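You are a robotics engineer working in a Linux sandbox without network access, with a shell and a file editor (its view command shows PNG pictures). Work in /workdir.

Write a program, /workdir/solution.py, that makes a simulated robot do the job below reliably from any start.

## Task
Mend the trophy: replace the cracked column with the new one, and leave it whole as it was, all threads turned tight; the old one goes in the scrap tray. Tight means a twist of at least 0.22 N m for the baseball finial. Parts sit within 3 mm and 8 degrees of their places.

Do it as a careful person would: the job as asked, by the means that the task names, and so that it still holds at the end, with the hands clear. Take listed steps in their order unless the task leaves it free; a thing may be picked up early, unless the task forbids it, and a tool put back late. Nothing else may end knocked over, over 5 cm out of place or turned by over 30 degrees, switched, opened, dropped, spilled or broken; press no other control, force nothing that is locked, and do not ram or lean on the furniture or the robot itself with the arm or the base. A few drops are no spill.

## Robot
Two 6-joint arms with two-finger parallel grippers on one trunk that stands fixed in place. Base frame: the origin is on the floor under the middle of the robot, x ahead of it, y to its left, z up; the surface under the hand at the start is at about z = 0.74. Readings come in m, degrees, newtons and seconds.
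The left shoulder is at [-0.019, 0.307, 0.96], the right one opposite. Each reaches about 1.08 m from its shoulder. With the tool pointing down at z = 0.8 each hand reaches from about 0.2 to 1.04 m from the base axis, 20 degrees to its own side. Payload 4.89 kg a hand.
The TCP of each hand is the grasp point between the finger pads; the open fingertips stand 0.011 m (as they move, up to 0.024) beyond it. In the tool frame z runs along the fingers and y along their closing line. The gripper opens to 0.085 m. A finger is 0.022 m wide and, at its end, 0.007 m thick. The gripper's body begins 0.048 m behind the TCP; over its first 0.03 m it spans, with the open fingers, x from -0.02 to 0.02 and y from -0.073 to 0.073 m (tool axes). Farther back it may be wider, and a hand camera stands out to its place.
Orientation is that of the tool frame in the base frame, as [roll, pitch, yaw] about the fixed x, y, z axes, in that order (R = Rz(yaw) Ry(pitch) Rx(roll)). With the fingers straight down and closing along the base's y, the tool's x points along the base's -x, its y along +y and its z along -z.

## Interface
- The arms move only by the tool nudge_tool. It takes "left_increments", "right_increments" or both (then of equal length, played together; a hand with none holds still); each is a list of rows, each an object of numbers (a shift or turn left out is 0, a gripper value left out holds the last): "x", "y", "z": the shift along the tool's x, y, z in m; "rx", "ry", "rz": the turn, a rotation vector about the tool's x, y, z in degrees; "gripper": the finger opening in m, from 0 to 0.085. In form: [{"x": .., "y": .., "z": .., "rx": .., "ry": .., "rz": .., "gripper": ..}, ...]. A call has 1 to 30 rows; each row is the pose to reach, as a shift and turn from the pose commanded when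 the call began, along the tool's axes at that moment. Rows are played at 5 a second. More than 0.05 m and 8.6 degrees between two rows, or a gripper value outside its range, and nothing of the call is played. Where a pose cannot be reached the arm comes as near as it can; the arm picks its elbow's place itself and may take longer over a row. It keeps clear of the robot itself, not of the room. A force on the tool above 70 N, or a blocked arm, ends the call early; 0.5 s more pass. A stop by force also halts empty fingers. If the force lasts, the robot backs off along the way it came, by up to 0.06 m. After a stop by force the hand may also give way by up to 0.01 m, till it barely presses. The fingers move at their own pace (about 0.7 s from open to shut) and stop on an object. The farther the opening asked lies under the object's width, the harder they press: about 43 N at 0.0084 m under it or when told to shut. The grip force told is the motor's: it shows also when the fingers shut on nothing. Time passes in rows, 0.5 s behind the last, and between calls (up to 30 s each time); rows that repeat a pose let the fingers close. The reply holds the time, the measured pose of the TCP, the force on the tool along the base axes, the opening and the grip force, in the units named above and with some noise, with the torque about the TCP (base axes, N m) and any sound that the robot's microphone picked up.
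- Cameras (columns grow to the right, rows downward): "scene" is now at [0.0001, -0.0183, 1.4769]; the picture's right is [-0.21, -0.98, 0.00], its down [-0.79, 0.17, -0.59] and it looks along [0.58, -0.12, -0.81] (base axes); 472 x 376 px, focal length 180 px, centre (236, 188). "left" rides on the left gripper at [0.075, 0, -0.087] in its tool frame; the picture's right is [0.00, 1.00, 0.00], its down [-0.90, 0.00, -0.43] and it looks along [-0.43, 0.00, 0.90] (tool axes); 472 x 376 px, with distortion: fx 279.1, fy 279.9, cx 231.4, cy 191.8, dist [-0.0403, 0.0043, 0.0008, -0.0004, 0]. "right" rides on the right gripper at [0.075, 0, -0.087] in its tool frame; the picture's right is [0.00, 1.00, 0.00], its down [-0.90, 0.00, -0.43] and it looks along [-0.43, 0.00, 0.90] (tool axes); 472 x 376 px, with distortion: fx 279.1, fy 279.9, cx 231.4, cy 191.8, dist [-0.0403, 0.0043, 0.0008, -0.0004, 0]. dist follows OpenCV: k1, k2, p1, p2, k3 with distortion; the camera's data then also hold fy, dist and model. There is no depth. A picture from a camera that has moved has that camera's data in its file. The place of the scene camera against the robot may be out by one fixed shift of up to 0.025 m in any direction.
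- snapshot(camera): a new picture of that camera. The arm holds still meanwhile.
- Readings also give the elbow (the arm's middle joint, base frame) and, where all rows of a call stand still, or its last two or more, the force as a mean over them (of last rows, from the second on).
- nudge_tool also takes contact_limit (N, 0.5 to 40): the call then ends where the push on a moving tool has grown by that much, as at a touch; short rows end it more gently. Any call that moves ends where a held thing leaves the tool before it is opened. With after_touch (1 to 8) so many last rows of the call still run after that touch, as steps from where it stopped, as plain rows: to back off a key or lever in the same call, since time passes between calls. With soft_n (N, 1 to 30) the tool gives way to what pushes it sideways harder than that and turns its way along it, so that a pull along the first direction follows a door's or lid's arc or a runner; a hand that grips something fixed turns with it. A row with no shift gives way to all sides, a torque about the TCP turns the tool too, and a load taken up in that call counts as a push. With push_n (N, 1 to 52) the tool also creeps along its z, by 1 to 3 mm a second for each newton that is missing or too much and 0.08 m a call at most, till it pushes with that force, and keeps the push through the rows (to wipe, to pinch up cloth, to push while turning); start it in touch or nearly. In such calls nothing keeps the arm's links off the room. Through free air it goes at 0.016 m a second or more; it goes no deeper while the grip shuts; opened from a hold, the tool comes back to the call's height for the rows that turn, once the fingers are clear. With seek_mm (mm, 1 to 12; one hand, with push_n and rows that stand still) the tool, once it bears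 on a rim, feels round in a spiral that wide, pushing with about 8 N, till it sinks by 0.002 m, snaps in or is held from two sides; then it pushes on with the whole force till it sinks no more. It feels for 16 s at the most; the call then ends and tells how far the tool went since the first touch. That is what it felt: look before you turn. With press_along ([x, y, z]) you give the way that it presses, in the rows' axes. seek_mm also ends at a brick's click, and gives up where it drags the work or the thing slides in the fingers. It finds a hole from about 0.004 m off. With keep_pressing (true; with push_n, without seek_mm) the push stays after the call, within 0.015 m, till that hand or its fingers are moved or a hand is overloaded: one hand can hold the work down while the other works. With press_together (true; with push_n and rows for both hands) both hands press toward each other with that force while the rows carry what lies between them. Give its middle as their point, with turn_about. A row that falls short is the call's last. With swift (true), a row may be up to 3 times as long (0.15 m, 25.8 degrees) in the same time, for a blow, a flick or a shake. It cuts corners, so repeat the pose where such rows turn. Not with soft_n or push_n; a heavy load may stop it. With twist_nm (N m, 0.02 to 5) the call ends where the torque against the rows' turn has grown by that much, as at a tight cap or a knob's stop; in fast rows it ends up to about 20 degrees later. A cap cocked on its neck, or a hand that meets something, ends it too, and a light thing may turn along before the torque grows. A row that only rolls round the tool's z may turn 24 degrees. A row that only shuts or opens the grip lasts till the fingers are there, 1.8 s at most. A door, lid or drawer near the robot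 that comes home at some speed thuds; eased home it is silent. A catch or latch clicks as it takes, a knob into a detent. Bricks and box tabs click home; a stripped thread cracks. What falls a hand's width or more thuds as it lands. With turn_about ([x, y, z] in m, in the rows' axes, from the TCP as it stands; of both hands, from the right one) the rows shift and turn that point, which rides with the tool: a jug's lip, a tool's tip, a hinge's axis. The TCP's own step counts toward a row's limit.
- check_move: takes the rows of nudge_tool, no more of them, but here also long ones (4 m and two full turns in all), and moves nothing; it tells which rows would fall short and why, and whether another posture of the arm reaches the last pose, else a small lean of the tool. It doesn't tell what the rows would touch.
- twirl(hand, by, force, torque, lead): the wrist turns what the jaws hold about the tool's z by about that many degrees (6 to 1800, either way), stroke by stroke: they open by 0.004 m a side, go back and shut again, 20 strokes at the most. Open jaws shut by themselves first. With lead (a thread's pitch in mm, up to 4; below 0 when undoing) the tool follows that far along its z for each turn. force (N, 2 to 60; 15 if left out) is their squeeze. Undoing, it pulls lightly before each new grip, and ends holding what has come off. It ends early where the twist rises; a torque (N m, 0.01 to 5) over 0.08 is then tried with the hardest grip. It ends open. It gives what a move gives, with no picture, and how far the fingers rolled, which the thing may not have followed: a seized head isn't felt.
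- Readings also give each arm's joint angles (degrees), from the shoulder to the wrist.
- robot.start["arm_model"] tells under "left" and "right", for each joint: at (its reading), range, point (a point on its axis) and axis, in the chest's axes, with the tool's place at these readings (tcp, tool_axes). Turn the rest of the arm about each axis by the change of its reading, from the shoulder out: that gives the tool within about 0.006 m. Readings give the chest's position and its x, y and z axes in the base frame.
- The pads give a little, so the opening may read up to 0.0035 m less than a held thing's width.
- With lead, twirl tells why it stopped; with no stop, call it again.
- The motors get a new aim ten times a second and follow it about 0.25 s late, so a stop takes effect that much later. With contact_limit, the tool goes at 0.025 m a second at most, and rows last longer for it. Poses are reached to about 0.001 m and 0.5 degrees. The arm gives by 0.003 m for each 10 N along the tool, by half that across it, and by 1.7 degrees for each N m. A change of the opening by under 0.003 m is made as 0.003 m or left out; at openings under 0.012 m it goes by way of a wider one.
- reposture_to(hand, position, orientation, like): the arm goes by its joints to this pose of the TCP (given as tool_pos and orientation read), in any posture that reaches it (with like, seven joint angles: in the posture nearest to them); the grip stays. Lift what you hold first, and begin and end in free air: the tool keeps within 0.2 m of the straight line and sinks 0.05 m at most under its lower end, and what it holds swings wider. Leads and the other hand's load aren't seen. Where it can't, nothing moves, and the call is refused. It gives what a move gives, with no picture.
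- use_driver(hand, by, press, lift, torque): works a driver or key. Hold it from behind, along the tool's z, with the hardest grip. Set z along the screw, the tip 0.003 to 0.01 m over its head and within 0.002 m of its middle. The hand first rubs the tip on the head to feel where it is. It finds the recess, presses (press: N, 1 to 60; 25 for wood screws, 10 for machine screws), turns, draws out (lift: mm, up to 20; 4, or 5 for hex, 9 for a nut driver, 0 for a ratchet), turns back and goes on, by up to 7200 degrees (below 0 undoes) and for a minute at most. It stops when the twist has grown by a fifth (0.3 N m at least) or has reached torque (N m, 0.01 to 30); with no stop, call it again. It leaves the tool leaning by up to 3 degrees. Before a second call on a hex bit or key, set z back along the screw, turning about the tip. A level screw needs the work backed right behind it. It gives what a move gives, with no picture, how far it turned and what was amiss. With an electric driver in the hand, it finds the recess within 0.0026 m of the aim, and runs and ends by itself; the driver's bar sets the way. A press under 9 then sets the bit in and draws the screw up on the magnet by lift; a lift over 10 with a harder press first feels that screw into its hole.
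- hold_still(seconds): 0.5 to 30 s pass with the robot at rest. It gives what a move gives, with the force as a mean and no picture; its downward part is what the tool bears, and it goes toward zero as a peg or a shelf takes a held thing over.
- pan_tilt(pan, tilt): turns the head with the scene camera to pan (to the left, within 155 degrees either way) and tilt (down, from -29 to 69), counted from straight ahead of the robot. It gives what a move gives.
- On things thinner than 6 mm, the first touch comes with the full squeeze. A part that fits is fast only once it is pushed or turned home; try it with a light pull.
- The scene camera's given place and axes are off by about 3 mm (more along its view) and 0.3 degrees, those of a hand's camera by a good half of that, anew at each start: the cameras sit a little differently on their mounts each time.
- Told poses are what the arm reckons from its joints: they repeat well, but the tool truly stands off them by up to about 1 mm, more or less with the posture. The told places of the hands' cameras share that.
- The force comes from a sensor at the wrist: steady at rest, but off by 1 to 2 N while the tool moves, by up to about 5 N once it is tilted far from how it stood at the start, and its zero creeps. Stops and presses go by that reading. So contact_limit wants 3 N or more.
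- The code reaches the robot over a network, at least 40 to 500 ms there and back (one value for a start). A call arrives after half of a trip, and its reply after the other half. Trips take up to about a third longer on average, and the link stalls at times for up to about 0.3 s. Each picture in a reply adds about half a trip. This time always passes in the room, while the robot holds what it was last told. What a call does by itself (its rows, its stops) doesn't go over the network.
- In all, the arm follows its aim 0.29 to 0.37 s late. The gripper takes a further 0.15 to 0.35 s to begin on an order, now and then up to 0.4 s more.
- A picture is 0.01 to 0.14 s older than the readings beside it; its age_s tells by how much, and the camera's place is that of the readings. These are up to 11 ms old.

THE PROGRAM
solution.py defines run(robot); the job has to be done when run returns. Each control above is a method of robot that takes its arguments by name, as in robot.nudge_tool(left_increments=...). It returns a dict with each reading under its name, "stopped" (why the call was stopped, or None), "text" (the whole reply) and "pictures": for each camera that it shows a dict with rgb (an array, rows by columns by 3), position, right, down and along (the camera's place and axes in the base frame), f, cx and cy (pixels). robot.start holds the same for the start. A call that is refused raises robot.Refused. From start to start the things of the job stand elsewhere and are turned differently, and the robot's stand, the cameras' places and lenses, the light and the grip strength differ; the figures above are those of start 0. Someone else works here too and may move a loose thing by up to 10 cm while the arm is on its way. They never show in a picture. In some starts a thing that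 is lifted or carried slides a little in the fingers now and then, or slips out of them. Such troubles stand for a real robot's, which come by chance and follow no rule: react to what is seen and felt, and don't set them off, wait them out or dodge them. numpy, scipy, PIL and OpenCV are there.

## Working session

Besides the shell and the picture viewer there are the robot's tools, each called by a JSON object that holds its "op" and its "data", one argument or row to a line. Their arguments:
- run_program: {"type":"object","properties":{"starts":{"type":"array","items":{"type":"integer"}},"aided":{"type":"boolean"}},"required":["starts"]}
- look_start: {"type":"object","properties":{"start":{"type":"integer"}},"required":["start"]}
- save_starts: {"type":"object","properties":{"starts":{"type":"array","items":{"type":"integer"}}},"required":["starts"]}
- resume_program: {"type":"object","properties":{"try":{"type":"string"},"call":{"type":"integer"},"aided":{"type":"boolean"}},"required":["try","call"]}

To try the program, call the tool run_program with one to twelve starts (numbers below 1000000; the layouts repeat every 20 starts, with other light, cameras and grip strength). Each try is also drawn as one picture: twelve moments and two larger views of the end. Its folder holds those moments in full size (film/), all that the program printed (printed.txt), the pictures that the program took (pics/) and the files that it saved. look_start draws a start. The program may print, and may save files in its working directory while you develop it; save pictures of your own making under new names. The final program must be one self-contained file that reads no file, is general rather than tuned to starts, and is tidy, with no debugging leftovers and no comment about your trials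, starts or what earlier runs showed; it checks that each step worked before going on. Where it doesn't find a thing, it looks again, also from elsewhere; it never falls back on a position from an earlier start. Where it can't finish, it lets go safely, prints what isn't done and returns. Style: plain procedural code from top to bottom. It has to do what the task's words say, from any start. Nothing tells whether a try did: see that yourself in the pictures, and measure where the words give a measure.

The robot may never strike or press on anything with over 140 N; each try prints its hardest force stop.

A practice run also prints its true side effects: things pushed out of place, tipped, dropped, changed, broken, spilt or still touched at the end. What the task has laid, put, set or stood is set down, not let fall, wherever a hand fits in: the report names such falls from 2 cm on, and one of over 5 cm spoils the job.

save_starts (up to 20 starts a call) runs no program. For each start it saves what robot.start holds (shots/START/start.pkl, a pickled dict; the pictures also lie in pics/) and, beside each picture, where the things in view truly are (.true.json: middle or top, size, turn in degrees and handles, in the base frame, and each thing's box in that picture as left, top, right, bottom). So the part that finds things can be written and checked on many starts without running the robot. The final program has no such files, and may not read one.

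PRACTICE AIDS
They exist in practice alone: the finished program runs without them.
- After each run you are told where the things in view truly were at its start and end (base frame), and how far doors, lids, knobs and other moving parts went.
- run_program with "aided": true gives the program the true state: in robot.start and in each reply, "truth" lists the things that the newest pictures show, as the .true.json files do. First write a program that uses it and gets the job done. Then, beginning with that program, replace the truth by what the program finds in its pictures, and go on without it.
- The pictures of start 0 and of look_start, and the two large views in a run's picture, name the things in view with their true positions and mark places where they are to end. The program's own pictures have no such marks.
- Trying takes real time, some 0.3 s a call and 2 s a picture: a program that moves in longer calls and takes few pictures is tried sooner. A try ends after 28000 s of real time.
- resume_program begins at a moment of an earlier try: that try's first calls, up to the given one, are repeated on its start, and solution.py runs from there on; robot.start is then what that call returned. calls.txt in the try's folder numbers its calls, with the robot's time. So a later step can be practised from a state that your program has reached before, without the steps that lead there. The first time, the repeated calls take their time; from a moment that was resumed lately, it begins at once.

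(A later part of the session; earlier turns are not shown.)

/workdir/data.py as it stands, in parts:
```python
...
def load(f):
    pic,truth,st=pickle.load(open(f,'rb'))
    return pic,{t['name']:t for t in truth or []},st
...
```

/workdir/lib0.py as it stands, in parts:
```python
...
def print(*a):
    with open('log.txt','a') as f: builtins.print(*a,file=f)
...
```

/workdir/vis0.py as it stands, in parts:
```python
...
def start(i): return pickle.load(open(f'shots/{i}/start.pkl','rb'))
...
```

View /workdir/my/a.png

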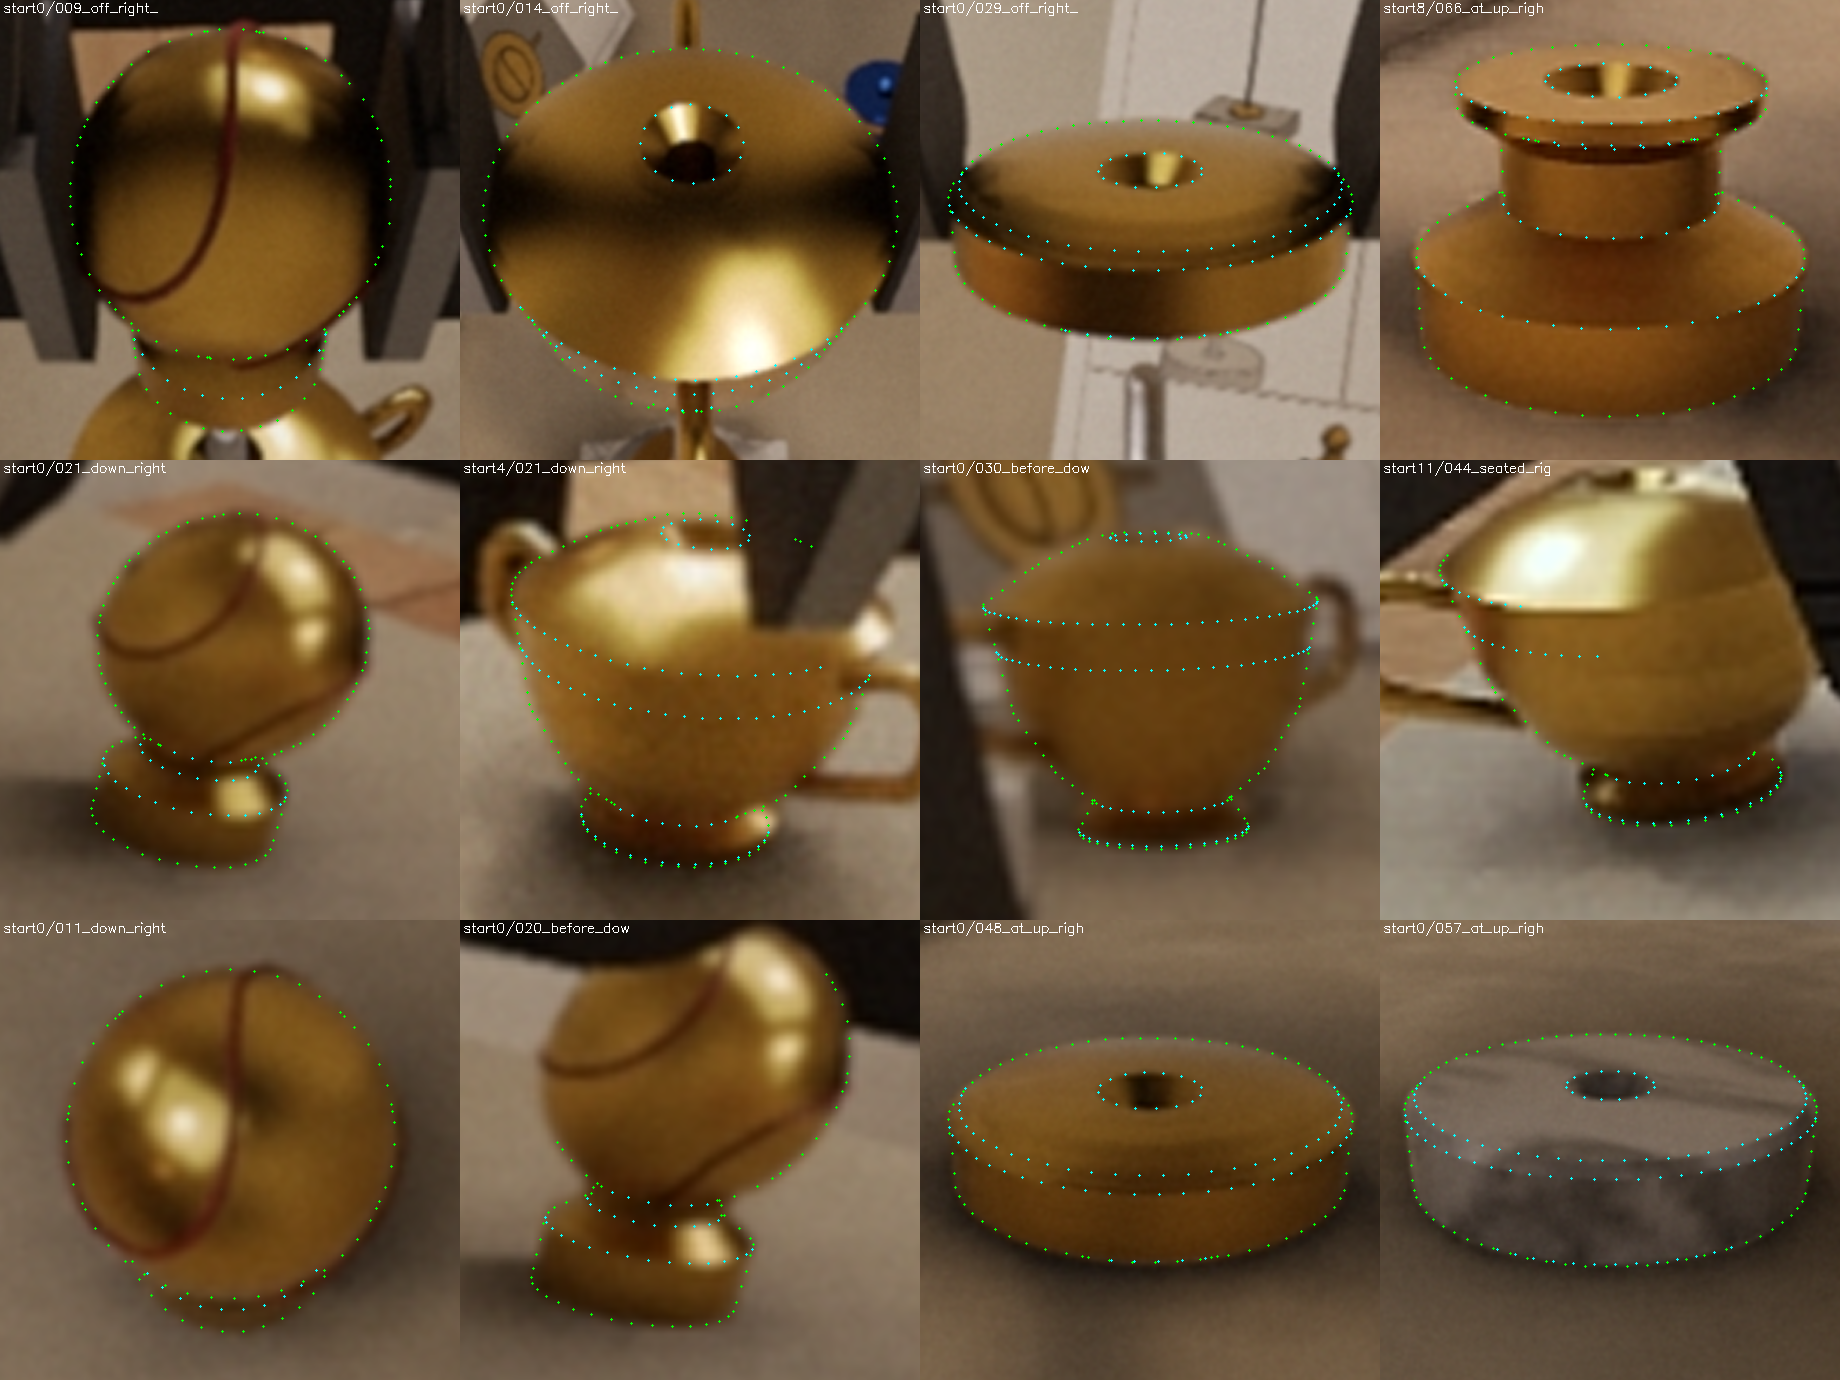

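```bash
cd /workdir; cat mock.py; python3 - <<'E'
import pickle
s=pickle.load(open('shots/0/start.pkl','rb'))
m=s['arm_model']['right']; print(m['range'], m['at']); print(s.keys())
E
cat vis0.py | head -30; cat t_scene.py
```

```text
import sys,os,copy,numpy as np,pickle,importlib.util,time
from scipy.spatial.transform import Rotation as Rot
import vis0,kin0
class Mock:
    class Refused(Exception): pass
    def __init__(s,i,M):
        s.M=M; s.start=dict(vis0.start(i)); th=vis0.things(i); s.start['truth']=list(th.values())
        s.th=copy.deepcopy(th); s.r={k:v for k,v in s.start.items() if k not in('pictures','truth')}
        s.p=np.array(s.r['right_tool_pos']); s.R=Rot.from_euler('xyz',s.r['right_orientation'],degrees=True).as_matrix()
        s.w=0.085; s.held=None; s.t=0; s.turns=0; s.minroom=1; s.mingap=1; s.rows=0; s.where=None
        b=th['trophy base']
        for n,P in M.PARTS.items():
            if n!='new column': s.th[n]=dict(name=n,centre=[*b['centre'][:2],0.74+P.seat+P.height/2],yaw=b['yaw'],tilt=0)
    def snapshot(s,camera): return dict(truth=copy.deepcopy(list(s.th.values())))
    def nudge_tool(s,right_increments=None,left_increments=None,**kw):
        M=s.M; stop=None
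        rows=right_increments or []
        assert len(rows)<=30
        p0,R0=s.p,s.R
        for r in rows:
            p=p0+R0@[r['x'],r['y'],r['z']]; R=R0@Rot.from_rotvec([r['rx'],r['ry'],r['rz']],degrees=True).as_matrix()
            rv=Rot.from_matrix(s.R.T@R).as_rotvec(degrees=True); d=np.linalg.norm(p-s.p)
            assert d<=0.05,d
            assert np.linalg.norm(rv)<=8.6 or (abs(rv[2])<=24 and np.hypot(*rv[:2])<0.1 and d<0.001),rv
            s.t+=max(0.2,d/0.025 if 'contact_limit' in kw else 0)
            s.p,s.R=p,R
            pose=M.pose_of(p,R); room,roll,_=M.arm_at(pose); s.minroom=min(s.minroom,room)
            assert abs(roll)<175 and (abs(roll-s.r['right_joint angles'][6])<60),(roll,s.r['right_joint angles'][6])
            s.r['right_joint angles']=[0]*6+[float(roll)]
            if not kw and len(rows)>4 and abs(rv[2])<10:
                g=M.clearance(pose[None],s.w,load=M.load_spheres(M.S.held) if M.S.held else None,ignore=('trophy',) if np.linalg.norm(p[:2]-M.S.trophy[:2])<0.02 else ())[0]
                if g<s.mingap: s.mingap=g; s.where=pose.round(3)
            if s.held:
                s.th[s.held]['centre']=(p+R@s.rel).tolist(); s.th[s.held]['yaw']=pose[3]+s.relyaw
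            if 'gripper' in r:
                s.w=r['gripper']
                if s.held and s.w>M.PARTS[s.held].width:
                    c=s.th[s.held]['centre']; s.held=None
                for n,P in M.PARTS.items():
                    foot=np.array(s.th[n]['centre'])-[0,0,P.height/2]
                    if not s.held and abs(s.w-P.width+0.012)<1e-6 and np.linalg.norm(M.grip_pose(n,foot,pose[3])[:3]-p)<0.012:
                        s.held=n; s.rel=R.T@(s.th[n]['centre']-p); s.relyaw=s.th[n]['yaw']-pose[3]
            if s.held: s.w=M.PARTS[s.held].width-0.002
        s.t+=0.5
        f=[0,0,0]; T=[0,0,0]
        if s.held=='baseball finial' and 'new column' in M.S.loose and s.th[s.held]['centre'][2]<0.979 and s.th[s.held]['centre'][2]>0.96: f=[0,0,-4]
        if s.held=='baseball finial' and 'new column' in M.S.stack and kw.get('twist_nm')==0.1: stop='twist'
        if rows and rows[-1]['rz']==3: T=[0,0,0.5]
        s.r.update({'right_tool_pos':s.p.tolist(),'right_orientation':Rot.from_matrix(s.R).as_euler('xyz',degrees=True).tolist(),'right_gripper_width':s.w,'stopped':stop,'clock':round(s.t,1),'right_mean force':f,'right_wrist_torque':T,'text':''})
        return dict(s.r)
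if __name__=='__main__':
    for i in map(int,sys.argv[1:]):
        os.chdir('/workdir')
        spec=importlib.util.spec_from_file_location('sol','/workdir/solution.py'); M=importlib.util.module_from_spec(spec); spec.loader.exec_module(M)
        m=Mock(i,M); os.makedirs(f'/tmp/mock/{i}',exist_ok=True); os.chdir(f'/tmp/mock/{i}'); open('log.txt','w').close()
        t=time.time(); M.run(m)
        L=open('log.txt').read().split('\n')
        print(i,'sim',round(m.t),'cpu',round(time.time()-t,1),'room',round(m.minroom,3),'gap',round(m.mingap,3),m.where,'mingrasp gap',min(float(l.split()[-1]) for l in L if l.startswith(('take_off','put_on','pick_up'))),'bad routes',[l for l in L if l.startswith('route') and float(l.split()[2])<-int(l.split()[1])-1])
[[-170.0, 170.0], [-95.0, 112.0], [0.0, 0.0], [2.0, 164.0], [-66.0, 273.0], [-170.0, 170.0], [-175.0, 175.0]] [-2.68, -10.5, 0.0, 86.79, 76.4, 89.97, -2.71]
dict_keys(['stopped', 'text', 'clock', 'left_tool_pos', 'left_orientation', 'left_force', 'left_wrist_torque', 'left_gripper_width', 'left_grip_force', 'left_joint angles', 'left_elbow', 'right_tool_pos', 'right_orientation', 'right_force', 'right_wrist_torque', 'right_gripper_width', 'right_grip_force', 'right_joint angles', 'right_elbow', 'chest position', 'chest axes', 'head pan, tilt', 'pictures', 'arm_model'])
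import numpy as np, cv2, pickle, json
def project(pic,P):
    d=np.asarray(P,float)-pic['position']
    z=d@pic['along']; z=np.maximum(z,1e-3)
    x=d@pic['right']/z; y=d@pic['down']/z
    if 'dist' in pic:
        k1,k2,p1,p2,k3=pic['dist']; r2=np.minimum(x*x+y*y,3)
        g=1+r2*(k1+r2*(k2+r2*k3))
        x,y=x*g+2*p1*x*y+p2*(r2+2*x*x),y*g+p1*(r2+2*y*y)+2*p2*x*y
    return np.stack([pic['cx']+pic['f']*x,pic['cy']+pic.get('fy',pic['f'])*y],-1)
def plan_view(pic,z=0.74,res=0.004,xr=(0.1,1.1),yr=(-0.9,0.7)):
    X,Y=np.meshgrid(np.arange(xr[1],xr[0],-res),np.arange(yr[1],yr[0],-res),indexing='ij')
    uv=project(pic,np.stack([X,Y,X*0+z],-1)).astype(np.float32)
    return cv2.remap(pic['rgb'],uv[...,0],uv[...,1],cv2.INTER_LINEAR)
def start(i): return pickle.load(open(f'shots/{i}/start.pkl','rb'))
def things(i):
    th={}
    for c in ['scene','left','right']:
        for t in json.load(open(f'shots/{i}/pics/000_{c}.true.json'))['things']: th[t['name']]=t
    return th
import pickle,time
exec(''.join(open(f'src/{n}.py').read() for n in ('10_head','20_kin','30_move','40_see')))
import vis0
ims=[]
for i in range(20):
    st=vis0.start(i); th=vis0.things(i); S.free=None
    t0=time.time()
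    v=make_view(st['pictures']['scene'])
    L=find_leaflet(v); Y=find_tray(v); T=find_trophy(v); S.leaflet,S.tray,S.trophy=L,Y,T; S.loose={'new column':np.array([*th['new column']['centre'][:2],0])}; F=find_free_table(v)
    def err(p,t,per):
        if p is None: return None
        if t is None: return '?'
        c=t.get('centre',t.get('top'))
        return [round((p[0]-c[0])*1000),round((p[1]-c[1])*1000),round(wrap(p[2]-t['yaw'],per))]
    print(i,'leaf',err(L,th.get('trophy leaflet'),360),'tray',err(Y,th['scrap'],180),'trophy',err(T,th['trophy base'],180),len(F),round(time.time()-t0,2))
    im=st['pictures']['scene']['rgb'][...,::-1].copy()
    for p in project(v,F): cv2.circle(im,tuple(p.round().astype(int)),0,(0,255,0),-1)
    if L is not None:
        P=np.array([[-.21,-.0965,0],[.21,-.0965,0],[.21,.0965,.265],[-.21,.0965,.265]])@np.array([flat(L[2]),flat(L[2]+90),UP])+[L[0],L[1],TABLE]
        cv2.polylines(im,[project(v,P).round().astype(np.int32)],True,(255,0,0),1)
    ims.append(im[30:290,40:440])
cv2.imwrite('my/a.png',np.vstack([np.hstack(ims[r*4:r*4+4]) for r in range(5)]))
```

```bash
cd /workdir; ls; wc -l src/*; cat build.sh; cat src/10_head.py src/20_kin.py
```

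```text
__pycache__
ba.pkl
ba.py
build.sh
data.py
explore1.py
explore2.py
explore3.py
explore4.py
explore5.py
kin0.py
lg.sh
lib0.py
mock.py
mont.py
my
old
pics
runs
shapes0.py
shots
solution.py
src
start0
t1.py
t_kin.py
t_scene.py
tq.py
vis0.py
vlib.py
   31 src/10_head.py
  127 src/20_kin.py
  182 src/30_move.py
  149 src/40_see.py
  181 src/45_fit.py
   46 src/50_aided.py
  281 src/60_job.py
   74 src/70_exp.py
   33 src/90_dev.py
 1104 total
#!/bin/bash
cd /workdir && cat "$@" > solution.py && python3 -m py_compile solution.py && wc -l solution.py
import numpy as np
import cv2
from types import SimpleNamespace
from scipy.spatial.transform import Rotation

TABLE = 0.74
UP = np.array([0.0, 0.0, 1.0])
ROD_TOP = 0.219
BASE = np.array([0.13, 0.09, 0.032])
TRAY = np.array([0.14, 0.17, 0.03])
LEAFLET = np.array([0.42, 0.193, 0.265])
PITCH = 0.00125
LEAN = 35.0

def part(height, width, seat, hold, lean):
    return SimpleNamespace(height=height, width=width, seat=seat, hold=hold, lean=lean)

PARTS = {
    "cracked column": part(0.070, 0.042, 0.037, 0.035, LEAN),
    "new column": part(0.070, 0.042, 0.037, 0.035, LEAN),
    "column ring": part(0.012, 0.050, 0.107, 0.002, LEAN),
    "marble disc": part(0.014, 0.058, 0.119, 0.002, LEAN),
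    "cup riser": part(0.026, 0.040, 0.133, 0.002, LEAN),
    "trophy urn": part(0.048, 0.057, 0.159, 0.021, 0.0),
    "baseball finial": part(0.048, 0.035, 0.207, 0.011, 0.0),
}
ORDER = list(PARTS)[1:]
S = SimpleNamespace()

class Trouble(Exception):
    pass


# ---------------------------------------------------------------- geometry of the arm

def wrap(angle, period=360.0):
    return (angle + period / 2) % period - period / 2


def flat(heading):
    a = np.radians(heading)
    return np.stack([np.cos(a), np.sin(a), 0 * a], -1)


def unit(v):
    return v / np.maximum(np.linalg.norm(v, axis=-1, keepdims=True), 1e-9)


def tool_axes(heading, lean):
    """Tool frame whose fingers point down, leaning toward the heading; the camera is behind."""
    ahead, a = flat(heading), np.radians(lean)[..., None]
    z = ahead * np.sin(a) - UP * np.cos(a)
    x = -ahead * np.cos(a) - UP * np.sin(a)
    return np.stack([x, np.cross(z, x), z], -1)


def frame(pose):
    """A pose is (x, y, z, heading, lean). Gives its position and axes."""
    pose = np.asarray(pose, float)
    return pose[..., :3], tool_axes(pose[..., 3], pose[..., 4])


def finger_reach(width):
    """How far the fingertips stand beyond the TCP at an opening."""
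    return np.sqrt(0.0571 ** 2 - (width / 2 - 0.0049) ** 2) - 0.032


def measure_arm(start):
    model = start["arm_model"]["right"]
    p = np.array(model["point"]) + start["chest position"]
    n = np.array(model["axis"][1])
    def span(i, j):
        return np.linalg.norm(np.cross(p[i] - p[j], n))
    return SimpleNamespace(base=p[0], upper=span(3, 1), fore=span(4, 3), side=(p[5] - p[0]) @ n,
                           wrist=abs((p[6] - p[5]) @ model["axis"][5]),
                           tool=abs((np.array(model["tcp"]) + start["chest position"] - p[5]) @ model["axis"][6]))


def arm_at(poses):
    """For each pose: room left to the arm's own limits (m), the wrist's roll, and points of the arm."""
    arm = S.arm
    p, axes = frame(poses)
    hand = p - arm.tool * axes[..., 2]
    out = hand - arm.base
    radius = np.maximum(np.hypot(out[..., 0], out[..., 1]), arm.side + 1e-6)
    swing = np.degrees(np.arctan2(out[..., 1], out[..., 0]) - np.arcsin(arm.side / radius))
    ahead, side = flat(swing), flat(swing + 90)
    link = unit(np.cross(axes[..., 2], side))
    roll = np.degrees(np.arctan2(-(link * axes[..., 1]).sum(-1), -(link * axes[..., 0]).sum(-1)))
    wrist = hand - arm.wrist * link - arm.side * side
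    reach = np.linalg.norm(wrist - arm.base, axis=-1)
    forward = ((wrist - arm.base) * ahead).sum(-1)
    rise = np.arctan2(wrist[..., 2] - arm.base[2], forward)
    rise = rise + np.arccos(np.clip((arm.upper ** 2 + reach ** 2 - arm.fore ** 2) / (2 * arm.upper * reach), -1, 1))
    elbow = arm.base + arm.upper * (ahead * np.cos(rise)[..., None] + UP * np.sin(rise)[..., None])
    shoulder = arm.base + arm.side * side
    camera = p + axes @ np.array([0.08, 0.0, -0.1])
    room = np.min([reach - 0.195, arm.upper + arm.fore - 0.04 - reach, forward - 0.14,
                   np.linalg.norm(hand - shoulder, axis=-1) - 0.24,
                   np.linalg.norm(camera - shoulder, axis=-1) - 0.25], axis=0)
    points = np.stack([hand, hand - arm.wrist * link, wrist, wrist + 0.25 * (elbow - wrist)], -2)
    return room, -roll, points


def hand_spheres(opening):
    """Spheres (x, y, z, radius) in the tool frame that cover the gripper and its camera."""
    tip, half = finger_reach(opening), opening / 2
    side = [(0, half + 0.004, tip - 0.008, 0.012), (0, half + 0.006, tip - 0.026, 0.014),
            (0, half + 0.010, tip - 0.050, 0.020), (0, half / 2 + 0.032, -0.070, 0.022)]
    middle = [(0, 0, -0.07, 0.028), (0, 0, -0.11, 0.04), (0, 0, -0.15, 0.045), (0, 0, -0.195, 0.05),
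              (0.08, 0, -0.098, 0.028), (0.045, 0, -0.12, 0.025)]
    return np.array(side + [(x, -y, z, r) for x, y, z, r in side] + middle)


def box_distance(points, place, size):
    """Distance to a box that stands on the table at (x, y, yaw)."""
    d = points - [place[0], place[1], TABLE]
    local = np.stack([d @ flat(place[2]), d @ flat(place[2] + 90), d[..., 2] - size[2] / 2], -1)
    gap = np.abs(local) - np.asarray(size) / 2
    return np.linalg.norm(np.maximum(gap, 0), axis=-1) + np.minimum(gap.max(-1), 0)


def post_distance(points, xy, radius, height):
    across = np.hypot(points[..., 0] - xy[0], points[..., 1] - xy[1]) - radius
    above = points[..., 2] - TABLE - height
    return np.hypot(np.maximum(across, 0), np.maximum(above, 0)) + np.minimum(np.maximum(across, above), 0)


def thing_distance(points, ignore=()):
    """Distance from points to the nearest known thing on the table."""
    gaps = [np.full(points.shape[:-1], 1.0)]
    if S.leaflet is not None:
        slope = unit(UP - 1.9 * flat(S.leaflet[2] + 90))
        foot = np.append(S.leaflet[:2], TABLE) - LEAFLET[1] / 2 * flat(S.leaflet[2] + 90)
        gaps.append(np.maximum(box_distance(points, S.leaflet, LEAFLET), (points - foot) @ slope))
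    if S.tray is not None and "tray" not in ignore:
        gaps.append(box_distance(points, S.tray, TRAY))
    if S.trophy is not None and "trophy" not in ignore:
        gaps += [box_distance(points, S.trophy, BASE), post_distance(points, S.trophy, 0.004, ROD_TOP)]
        for name in S.stack:
            radius = 0.046 if name == "trophy urn" else PARTS[name].width / 2
            gaps.append(post_distance(points, S.trophy, radius, PARTS[name].seat + PARTS[name].height))
    for name, place in S.loose.items():
        if name not in ignore:
            radius = 0.046 if name == "trophy urn" else PARTS[name].width / 2
            gaps.append(post_distance(points, place, radius, PARTS[name].height))
    return np.min(gaps, axis=0)


def clearance(poses, opening, ignore=(), load=None):
    """For each pose: the least gap between the arm (with its load) and the things on the table."""
    p, axes = frame(poses)
    spheres = hand_spheres(opening)
    if load is not None:
        spheres = np.vstack([spheres, load])
    points = p[..., None, :] + np.einsum("...ij,kj->...ki", axes, spheres[:, :3])
    gap = (thing_distance(points, ignore) - spheres[:, 3]).min(-1)
    return np.minimum(gap, (thing_distance(arm_at(poses)[2]) - 0.068).min(-1))
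```

```bash
cd /workdir; cat src/30_move.py src/40_see.py
```

```text
# ---------------------------------------------------------------- moving

def told_pose(hand="right"):
    reply = S.reply
    turn = Rotation.from_euler("xyz", reply[hand + "_orientation"], degrees=True)
    return np.array(reply[hand + "_tool_pos"], float), turn.as_matrix()


def pose_of(position, axes):
    heading = np.degrees(np.arctan2(-axes[0, 1], axes[1, 1]))
    lean = np.degrees(np.arctan2(axes[:, 2] @ flat(heading), -axes[2, 2]))
    return np.array([*position, heading, lean])


def row(shift=(0, 0, 0), turn=(0, 0, 0), opening=None):
    values = dict(zip(("x", "y", "z", "rx", "ry", "rz"), map(float, [*shift, *turn])))
    if opening is not None:
        values["gripper"] = float(opening)
    return values


def play(rows, **options):
    """Plays rows with the right hand and keeps track of its commanded pose. Gives the stop, if any."""
    position, axes = S.aim
    S.reply = S.robot.nudge_tool(right_increments=rows, **options)
    shift = axes @ [rows[-1][k] for k in ("x", "y", "z")]
    turn = Rotation.from_rotvec([rows[-1][k] for k in ("rx", "ry", "rz")], degrees=True)
    told, told_axes = told_pose()
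    if S.reply["stopped"] and turn.magnitude() < 1e-3 and np.linalg.norm(shift) > 1e-3:
        S.aim = position + unit(shift) * ((told - position) @ unit(shift)), axes
    elif S.reply["stopped"]:
        S.aim = told, told_axes
    else:
        S.aim = position + shift, axes @ turn.as_matrix()
    LOG_PLAY(rows, options)
    return S.reply["stopped"]


def follow(poses, opening=None, **options):
    """Goes through poses, one a row."""
    for first in range(0, len(poses), 30):
        position, axes = S.aim
        rows = [row(axes.T @ (p - position), Rotation.from_matrix(axes.T @ a).as_rotvec(degrees=True), opening)
                for p, a in zip(*frame(poses[first:first + 30]))]
        if play(rows, **options):
            return S.reply["stopped"]
    return None


def shift_by(shift, step=0.04, opening=None, **options):
    """A straight move along the base's axes."""
    local = S.aim[1].T @ shift
    count = int(np.clip(np.ceil(np.linalg.norm(local) / step), 1, 30))
    return play([row(local * (i + 1) / count, opening=opening) for i in range(count)], **options)


def set_opening(opening):
    play([row(opening=opening)])


def trim(position):
    """Takes out what the arm missed of a position."""
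    miss = position - told_pose()[0]
    if np.linalg.norm(miss) > 0.0005:
        shift_by(miss)


def leg(a, b):
    """Poses from a to b, in steps that fit a row; the heading turns the way that the wrist allows."""
    a, b = np.array(a, float), np.array(b, float)
    roll = arm_at(np.array([a, b]))[1]
    swing = [np.degrees(np.arctan2(*(p[1::-1] - S.arm.base[1::-1]))) for p in (a, b)]
    turn = swing[1] - swing[0] - (roll[1] - roll[0])
    b[3] = a[3] + turn + wrap(b[3] - a[3] - turn)
    count = int(np.ceil(max(np.linalg.norm(b[:3] - a[:3]) / 0.045, np.hypot(*(b[3:] - a[3:])) / 8.0, 1e-6)))
    return a + np.outer(np.arange(1, count + 1) / count, b - a)


def route(goal, opening, load=None):
    """The quickest clear way to a pose: straight, or up, across and down."""
    here, goal = pose_of(*S.aim), np.array(goal, float)
    ends = clearance(np.array([here, goal]), opening, load=load)
    best, best_score = None, -np.inf
    top = max(here[2], goal[2])
    outward = unit((here[:3] + goal[:3]) / 2 * [1, 1, 0] - S.arm.base * [1, 1, 0])
    for height in (None, top, top + 0.05, top + 0.1, top + 0.18, top + 0.26):
        for bulge in (0.0, 0.08, 0.16):
            corners = [here, goal]
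            if height is not None:
                corners[1:1] = [np.r_[p[:2], height, p[3:]] for p in corners if height > p[2] + 0.005]
            if bulge:
                k = int(height is not None and height > here[2] + 0.005)
                across = leg(corners[k], corners[k + 1])
                corners.insert(k + 1, across[(len(across) - 1) // 2] + np.r_[bulge * outward, 0, 0])
            legs = [leg(a, b) for a, b in zip(corners, corners[1:])]
            path = np.vstack([np.vstack([part, part[-1:]]) for part in legs])[:-1]
            room, roll, _ = arm_at(path)
            gone = np.linalg.norm(path[:, :3] - here[:3], axis=1)
            left = np.linalg.norm(path[:, :3] - goal[:3], axis=1)
            wanted = np.minimum(0.035, np.minimum(ends[0] - 0.002 + 0.3 * gone, ends[1] - 0.002 + 0.3 * left))
            lack = min((clearance(path, opening, load=load) - wanted).min(), room.min() + 0.012, 0)
            score = 5000 * lack - len(path) - 1000 * (np.abs(np.diff(roll)) > 90).any()
            if score > best_score:
                best, best_score = path, score
        if best_score > -len(best) - 1e-6:
            break
    LOG("route", len(best), round(best_score, 1))
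    return best


def travel(goal, opening=None):
    """Goes to a pose through free air."""
    width = S.reply["right_gripper_width"] if opening is None else max(opening, S.reply["right_gripper_width"])
    load = None if S.held is None else load_spheres(S.held)
    stop = follow(route(goal, width, load), opening)
    if not stop:
        told, told_axes = told_pose()
        drift = Rotation.from_matrix(S.aim[1].T @ told_axes).as_rotvec()
        S.aim = S.aim[0] + 0.4 * (told - S.aim[0]), S.aim[1] @ Rotation.from_rotvec(0.4 * drift).as_matrix()
    return stop


def grip_pose(name, foot, heading):
    """The pose in which the hand holds a part that stands with its foot at a point."""
    part = PARTS[name]
    a, tip = np.radians(part.lean), finger_reach(part.width - 0.003)
    below = tip * np.cos(a) + 0.011 * np.sin(a)
    ahead = tip * np.sin(a) - 0.011 * np.cos(a) + 0.003 if part.lean else 0.0
    heading = np.asarray(heading, float)
    position = foot - ahead * flat(heading) + (part.hold + below) * UP
    return np.concatenate([position, heading[..., None], np.full(heading.shape + (1,), part.lean)], -1)


def load_spheres(name):
    """Spheres in the tool frame that cover a held part."""
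    part = PARTS[name]
    position, axes = frame(grip_pose(name, np.zeros(3), 0.0))
    points = [circle(radius, height, 8) for radius in (0.004, part.width / 2 - 0.004)
              for height in (0.006, part.height - 0.006)]
    if name == "trophy urn":
        points.append(circle(0.04, 0.025, 2))
    points = (np.vstack(points) - position) @ axes
    return np.column_stack([points, np.full(len(points), 0.006)])


def wide(name):
    return min(PARTS[name].width + 0.026, 0.085)


def best_heading(name, foot, rise, ignore, headings=None):
    """The heading from which the hand best gets at a part's place, with its clearance."""
    headings = np.arange(0.0, 360.0, 10.0) if headings is None else np.asarray(headings, float)
    poses = grip_pose(name, foot, headings) + np.linspace(0, rise, 4)[:, None, None] * [0, 0, 1, 0, 0]
    room, roll, _ = arm_at(poses)
    room, roll = room.min(0), roll[0]
    gap = clearance(poses, wide(name), ignore).min(0)
    cost = (3000 * np.maximum(0.04 - gap, 0) + 30000 * np.maximum(0.01 - gap, 0) + 1000 * np.maximum(0.03 - room, 0)
            + 1e5 * np.maximum(-room, 0) + 1e4 * (np.abs(roll) > 165) + 0.1 * np.abs(roll)
            + 0.1 * np.abs(roll - S.reply["right_joint angles"][6]))
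    best = cost.argmin()
    return headings[best], min(gap[best], room[best] + 0.03)


def parking_place(name):
    """A free place on the table for a part, near the trophy and easy to reach."""
    spots = S.free
    gap = thing_distance(spots + 0.01 * UP)
    distance = np.linalg.norm(spots[:, :2] - S.trophy[:2], axis=1)
    reach = np.linalg.norm(spots[:, :2] - S.arm.base[:2], axis=1)
    cost = distance + 6 * np.maximum(0.12 - gap, 0) + 2 * np.maximum(np.abs(reach - 0.56) - 0.1, 0)
    best, best_gap = None, 0.005
    for spot in spots[np.argsort(np.where(gap > 0.06, cost, np.inf))[:min(60, (gap > 0.06).sum())]]:
        heading, gap = best_heading(name, spot, 0.08, (name,))
        if gap > best_gap:
            best, best_gap = (spot, heading), gap
        if gap > 0.035:
            break
    if best is None:
        raise Trouble("there is no free place on the table for the " + name)
    return best


# ---------------------------------------------------------------- pictures

def project(view, points):
    """Pixels at which points of the base frame show."""
    local = (points - view.position) @ view.axes
    xy = local[..., :2] / np.maximum(local[..., 2:], 1e-3)
    x, y = xy[..., 0], xy[..., 1]
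    k1, k2, p1, p2, k3 = view.dist
    r2 = np.minimum(x * x + y * y, 3.0)
    gain = 1 + r2 * (k1 + r2 * (k2 + r2 * k3))
    bent = [x * gain + 2 * p1 * x * y + p2 * (r2 + 2 * x * x), y * gain + p1 * (r2 + 2 * y * y) + 2 * p2 * x * y]
    return np.stack(bent, -1) * view.focal + view.centre


def sample(image, pixels, outside=0.0):
    shape = pixels.shape[:-1]
    count = int(np.prod(shape))
    at = np.zeros((-(-count // 512) * 512, 2), np.float32)
    at[:count] = np.clip(pixels.reshape(-1, 2), -9, 9999)
    values = cv2.remap(image, at.reshape(-1, 512, 2), None, cv2.INTER_LINEAR,
                       borderMode=cv2.BORDER_CONSTANT, borderValue=(outside,) * 4)
    return values.reshape((-1,) + image.shape[2:])[:count].reshape(shape + image.shape[2:])


def ramp(values, low, high):
    return np.clip((values - low) / (high - low), 0, 1).astype(np.float32)


def table_grid(step, xs=(0.15, 1.05), ys=(-0.95, 0.65)):
    x, y = np.meshgrid(np.arange(*xs, step), np.arange(*ys, step), indexing="ij")
    return np.stack([x, y, np.full_like(x, TABLE)], -1)


def make_view(picture):
    """A picture with its camera and with maps of the colours, judged against the table's colour."""
    view = SimpleNamespace(
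        rgb=picture["rgb"].astype(np.float32), position=np.array(picture["position"], float),
        axes=np.array([picture["right"], picture["down"], picture["along"]], float).T,
        focal=np.array([picture["f"], picture.get("fy", picture["f"])]),
        centre=np.array([picture["cx"], picture["cy"]]), dist=np.array(picture.get("dist", np.zeros(5)), float))
    log = np.log(cv2.GaussianBlur(view.rgb, (0, 0), 0.7) + 8)
    tones = np.stack([log[..., 0] - log[..., 2], log[..., 0] - log[..., 1], log.mean(-1)], -1)
    top = table_grid(0.015, (0.3, 0.8), (-0.65, 0.4)) if S.free is None else S.free
    seen = sample(tones, project(view, top), np.nan).reshape(-1, 3)
    seen = seen[seen[:, 2] > 4.2]
    view.table = np.median(seen if len(seen) > 20 else tones[tones[..., 2] > 4.2], axis=0)
    warm, rosy, light = np.moveaxis(tones - view.table, -1, 0)
    red = ramp(rosy - 0.5 * warm, 0.15, 0.35) * ramp(warm, 0.3, 0.6)
    view.warm = warm
    view.maps = {
        "red": red,
        "gold": ramp(warm, 0.2, 0.5) * (1 - red),
        "blue": ramp(-warm, 0.35, 0.7),
        "white": ramp(-warm, 0.03, 0.15) * ramp(warm, -0.55, -0.35) * ramp(light, -0.8, -0.5),
        "table": ramp(-np.abs(warm), -0.16, -0.10) * ramp(-np.abs(rosy), -0.10, -0.06) * ramp(light, -0.7, -0.5)}
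    return view


def match(view, template, xs, ys, yaws):
    """The place (x, y, yaw) where a template of coloured points fits best, and how well."""
    x, y = np.meshgrid(xs, ys, indexing="ij")
    origins = np.stack([x, y, np.full_like(x, TABLE)], -1).reshape(-1, 1, 3)
    best = None, -np.inf
    for yaw in yaws:
        turn = np.array([flat(yaw), flat(yaw + 90), UP])
        score = sum(weight * sample(view.maps[colour], project(view, origins + points @ turn)).mean(-1)
                    for colour, weight, points in template)
        if score.max() > best[1]:
            best = np.append(origins[score.argmax(), 0, :2], yaw), score.max()
    return best


def match_near(view, template, place, radius, turn):
    steps = np.linspace(-1, 1, 9)
    return match(view, template, place[0] + radius * steps, place[1] + radius * steps,
                 place[2] + turn * steps if turn else place[2:])


def circle(radius, height, count=10):
    return radius * flat(np.arange(count) * 360.0 / count) + height * UP


def rectangle(length, width, height, count=5):
    t = np.linspace(-1, 1, count)
    sides = [(t, 0 * t + s) for s in (-1, 1)] + [(0 * t + s, t) for s in (-1, 1)]
    return np.vstack([np.stack([u * length / 2, v * width / 2, 0 * t + height], -1) for u, v in sides])


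def find_leaflet(view):
    def rim(margin):
        low = [(u, margin) for u in np.linspace(-0.19, 0.19, 11)]
        sides = [(s * (LEAFLET[0] / 2 - margin), v) for s in (-1, 1) for v in np.linspace(0.02, 0.12, 4)]
        u, v = np.array(low + sides).T
        return np.stack([u, -LEAFLET[1] / 2 + 0.59 * v, 0.81 * v], -1)
    def template(margin):
        return [("white", 1, rim(margin)), ("table", 0.5, rim(-margin)), ("white", -0.5, rim(-margin))]
    place, _ = match(view, template(0.025), np.arange(0.45, 1.05, 0.02), np.arange(-0.7, 0.5, 0.025),
                     np.arange(-135, -44, 9))
    place, _ = match_near(view, template(0.012), place, 0.03, 9)
    place, score = match_near(view, template(0.006), place, 0.012, 4)
    return place if score > 0.6 else None


def find_tray(view):
    def template(margin):
        inner, outer = [rectangle(*(TRAY[:2] + 2 * m), 0.02) for m in (-margin, margin)]
        return [("red", 1, inner), ("red", -1, outer)]
    grid = table_grid(0.02)
    redness = cv2.blur(sample(view.maps["red"], project(view, grid + 0.02 * UP)), (6, 6))
    middle = grid.reshape(-1, 3)[redness.argmax()]
    place, _ = match_near(view, template(0.02), [middle[0], middle[1], 0.0], 0.04, 80)
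    place, _ = match_near(view, template(0.01), place, 0.016, 16)
    place, score = match_near(view, template(0.006), place, 0.006, 6)
    return place if score > 0.5 else None


def find_trophy(view):
    upper = np.vstack([circle(0.012, h, 4) for h in (0.18, 0.195, 0.215, 0.238)])
    slab = np.vstack([circle(0.035, BASE[2], 6), circle(0.045, BASE[2], 6)])
    template = [("gold", 1, upper), ("white", 0.7, slab), ("blue", 0.3, circle(0.01, 0.07, 4)),
                ("gold", -0.5, circle(0.06, 0.235, 8))]
    place, _ = match(view, template, np.arange(0.25, 0.9, 0.012), np.arange(-0.7, 0.5, 0.012), [0.0])
    def outline(margin):
        inner, outer = [rectangle(*(BASE[:2] + 2 * m), 0.025, 7) for m in (-margin, margin)]
        return template + [("white", 1.5, inner), ("white", -1.5, outer)]
    place, _ = match_near(view, outline(0.012), place, 0.016, 80)
    place, _ = match_near(view, outline(0.008), place, 0.008, 16)
    return place if match_near(view, template, place, 0.0, 0)[1] > 0.9 else None


def find_free_table(view):
    """Points of the table's top that are seen bare, well inside its edges and near what stands on it."""
    grid = table_grid(0.01)
    bare = (sample(view.maps["table"], project(view, grid)) > 0.5).astype(np.uint8)
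    bare = cv2.morphologyEx(bare, cv2.MORPH_OPEN, np.ones((5, 5), np.uint8))
    count, labels, stats, _ = cv2.connectedComponentsWithStats(bare, connectivity=4)
    if count < 2:
        return None
    top = (labels == 1 + stats[1:, cv2.CC_STAT_AREA].argmax()).astype(np.uint8)
    inside = cv2.distanceTransform(top, cv2.DIST_L2, 3) > 6
    known = [S.trophy, S.tray, *S.loose.values()]
    if S.leaflet is not None:
        known += [S.leaflet + side * LEAFLET[0] / 2 * flat(S.leaflet[2]) for side in (-1, 1)]
    known = np.array(known)
    inside &= ((grid[..., 0] < known[:, 0].max() + 0.05) & (grid[..., 1] > known[:, 1].min() - 0.1)
               & (grid[..., 1] < known[:, 1].max() + 0.05))
    return grid[::2, ::2][inside[::2, ::2]]
```

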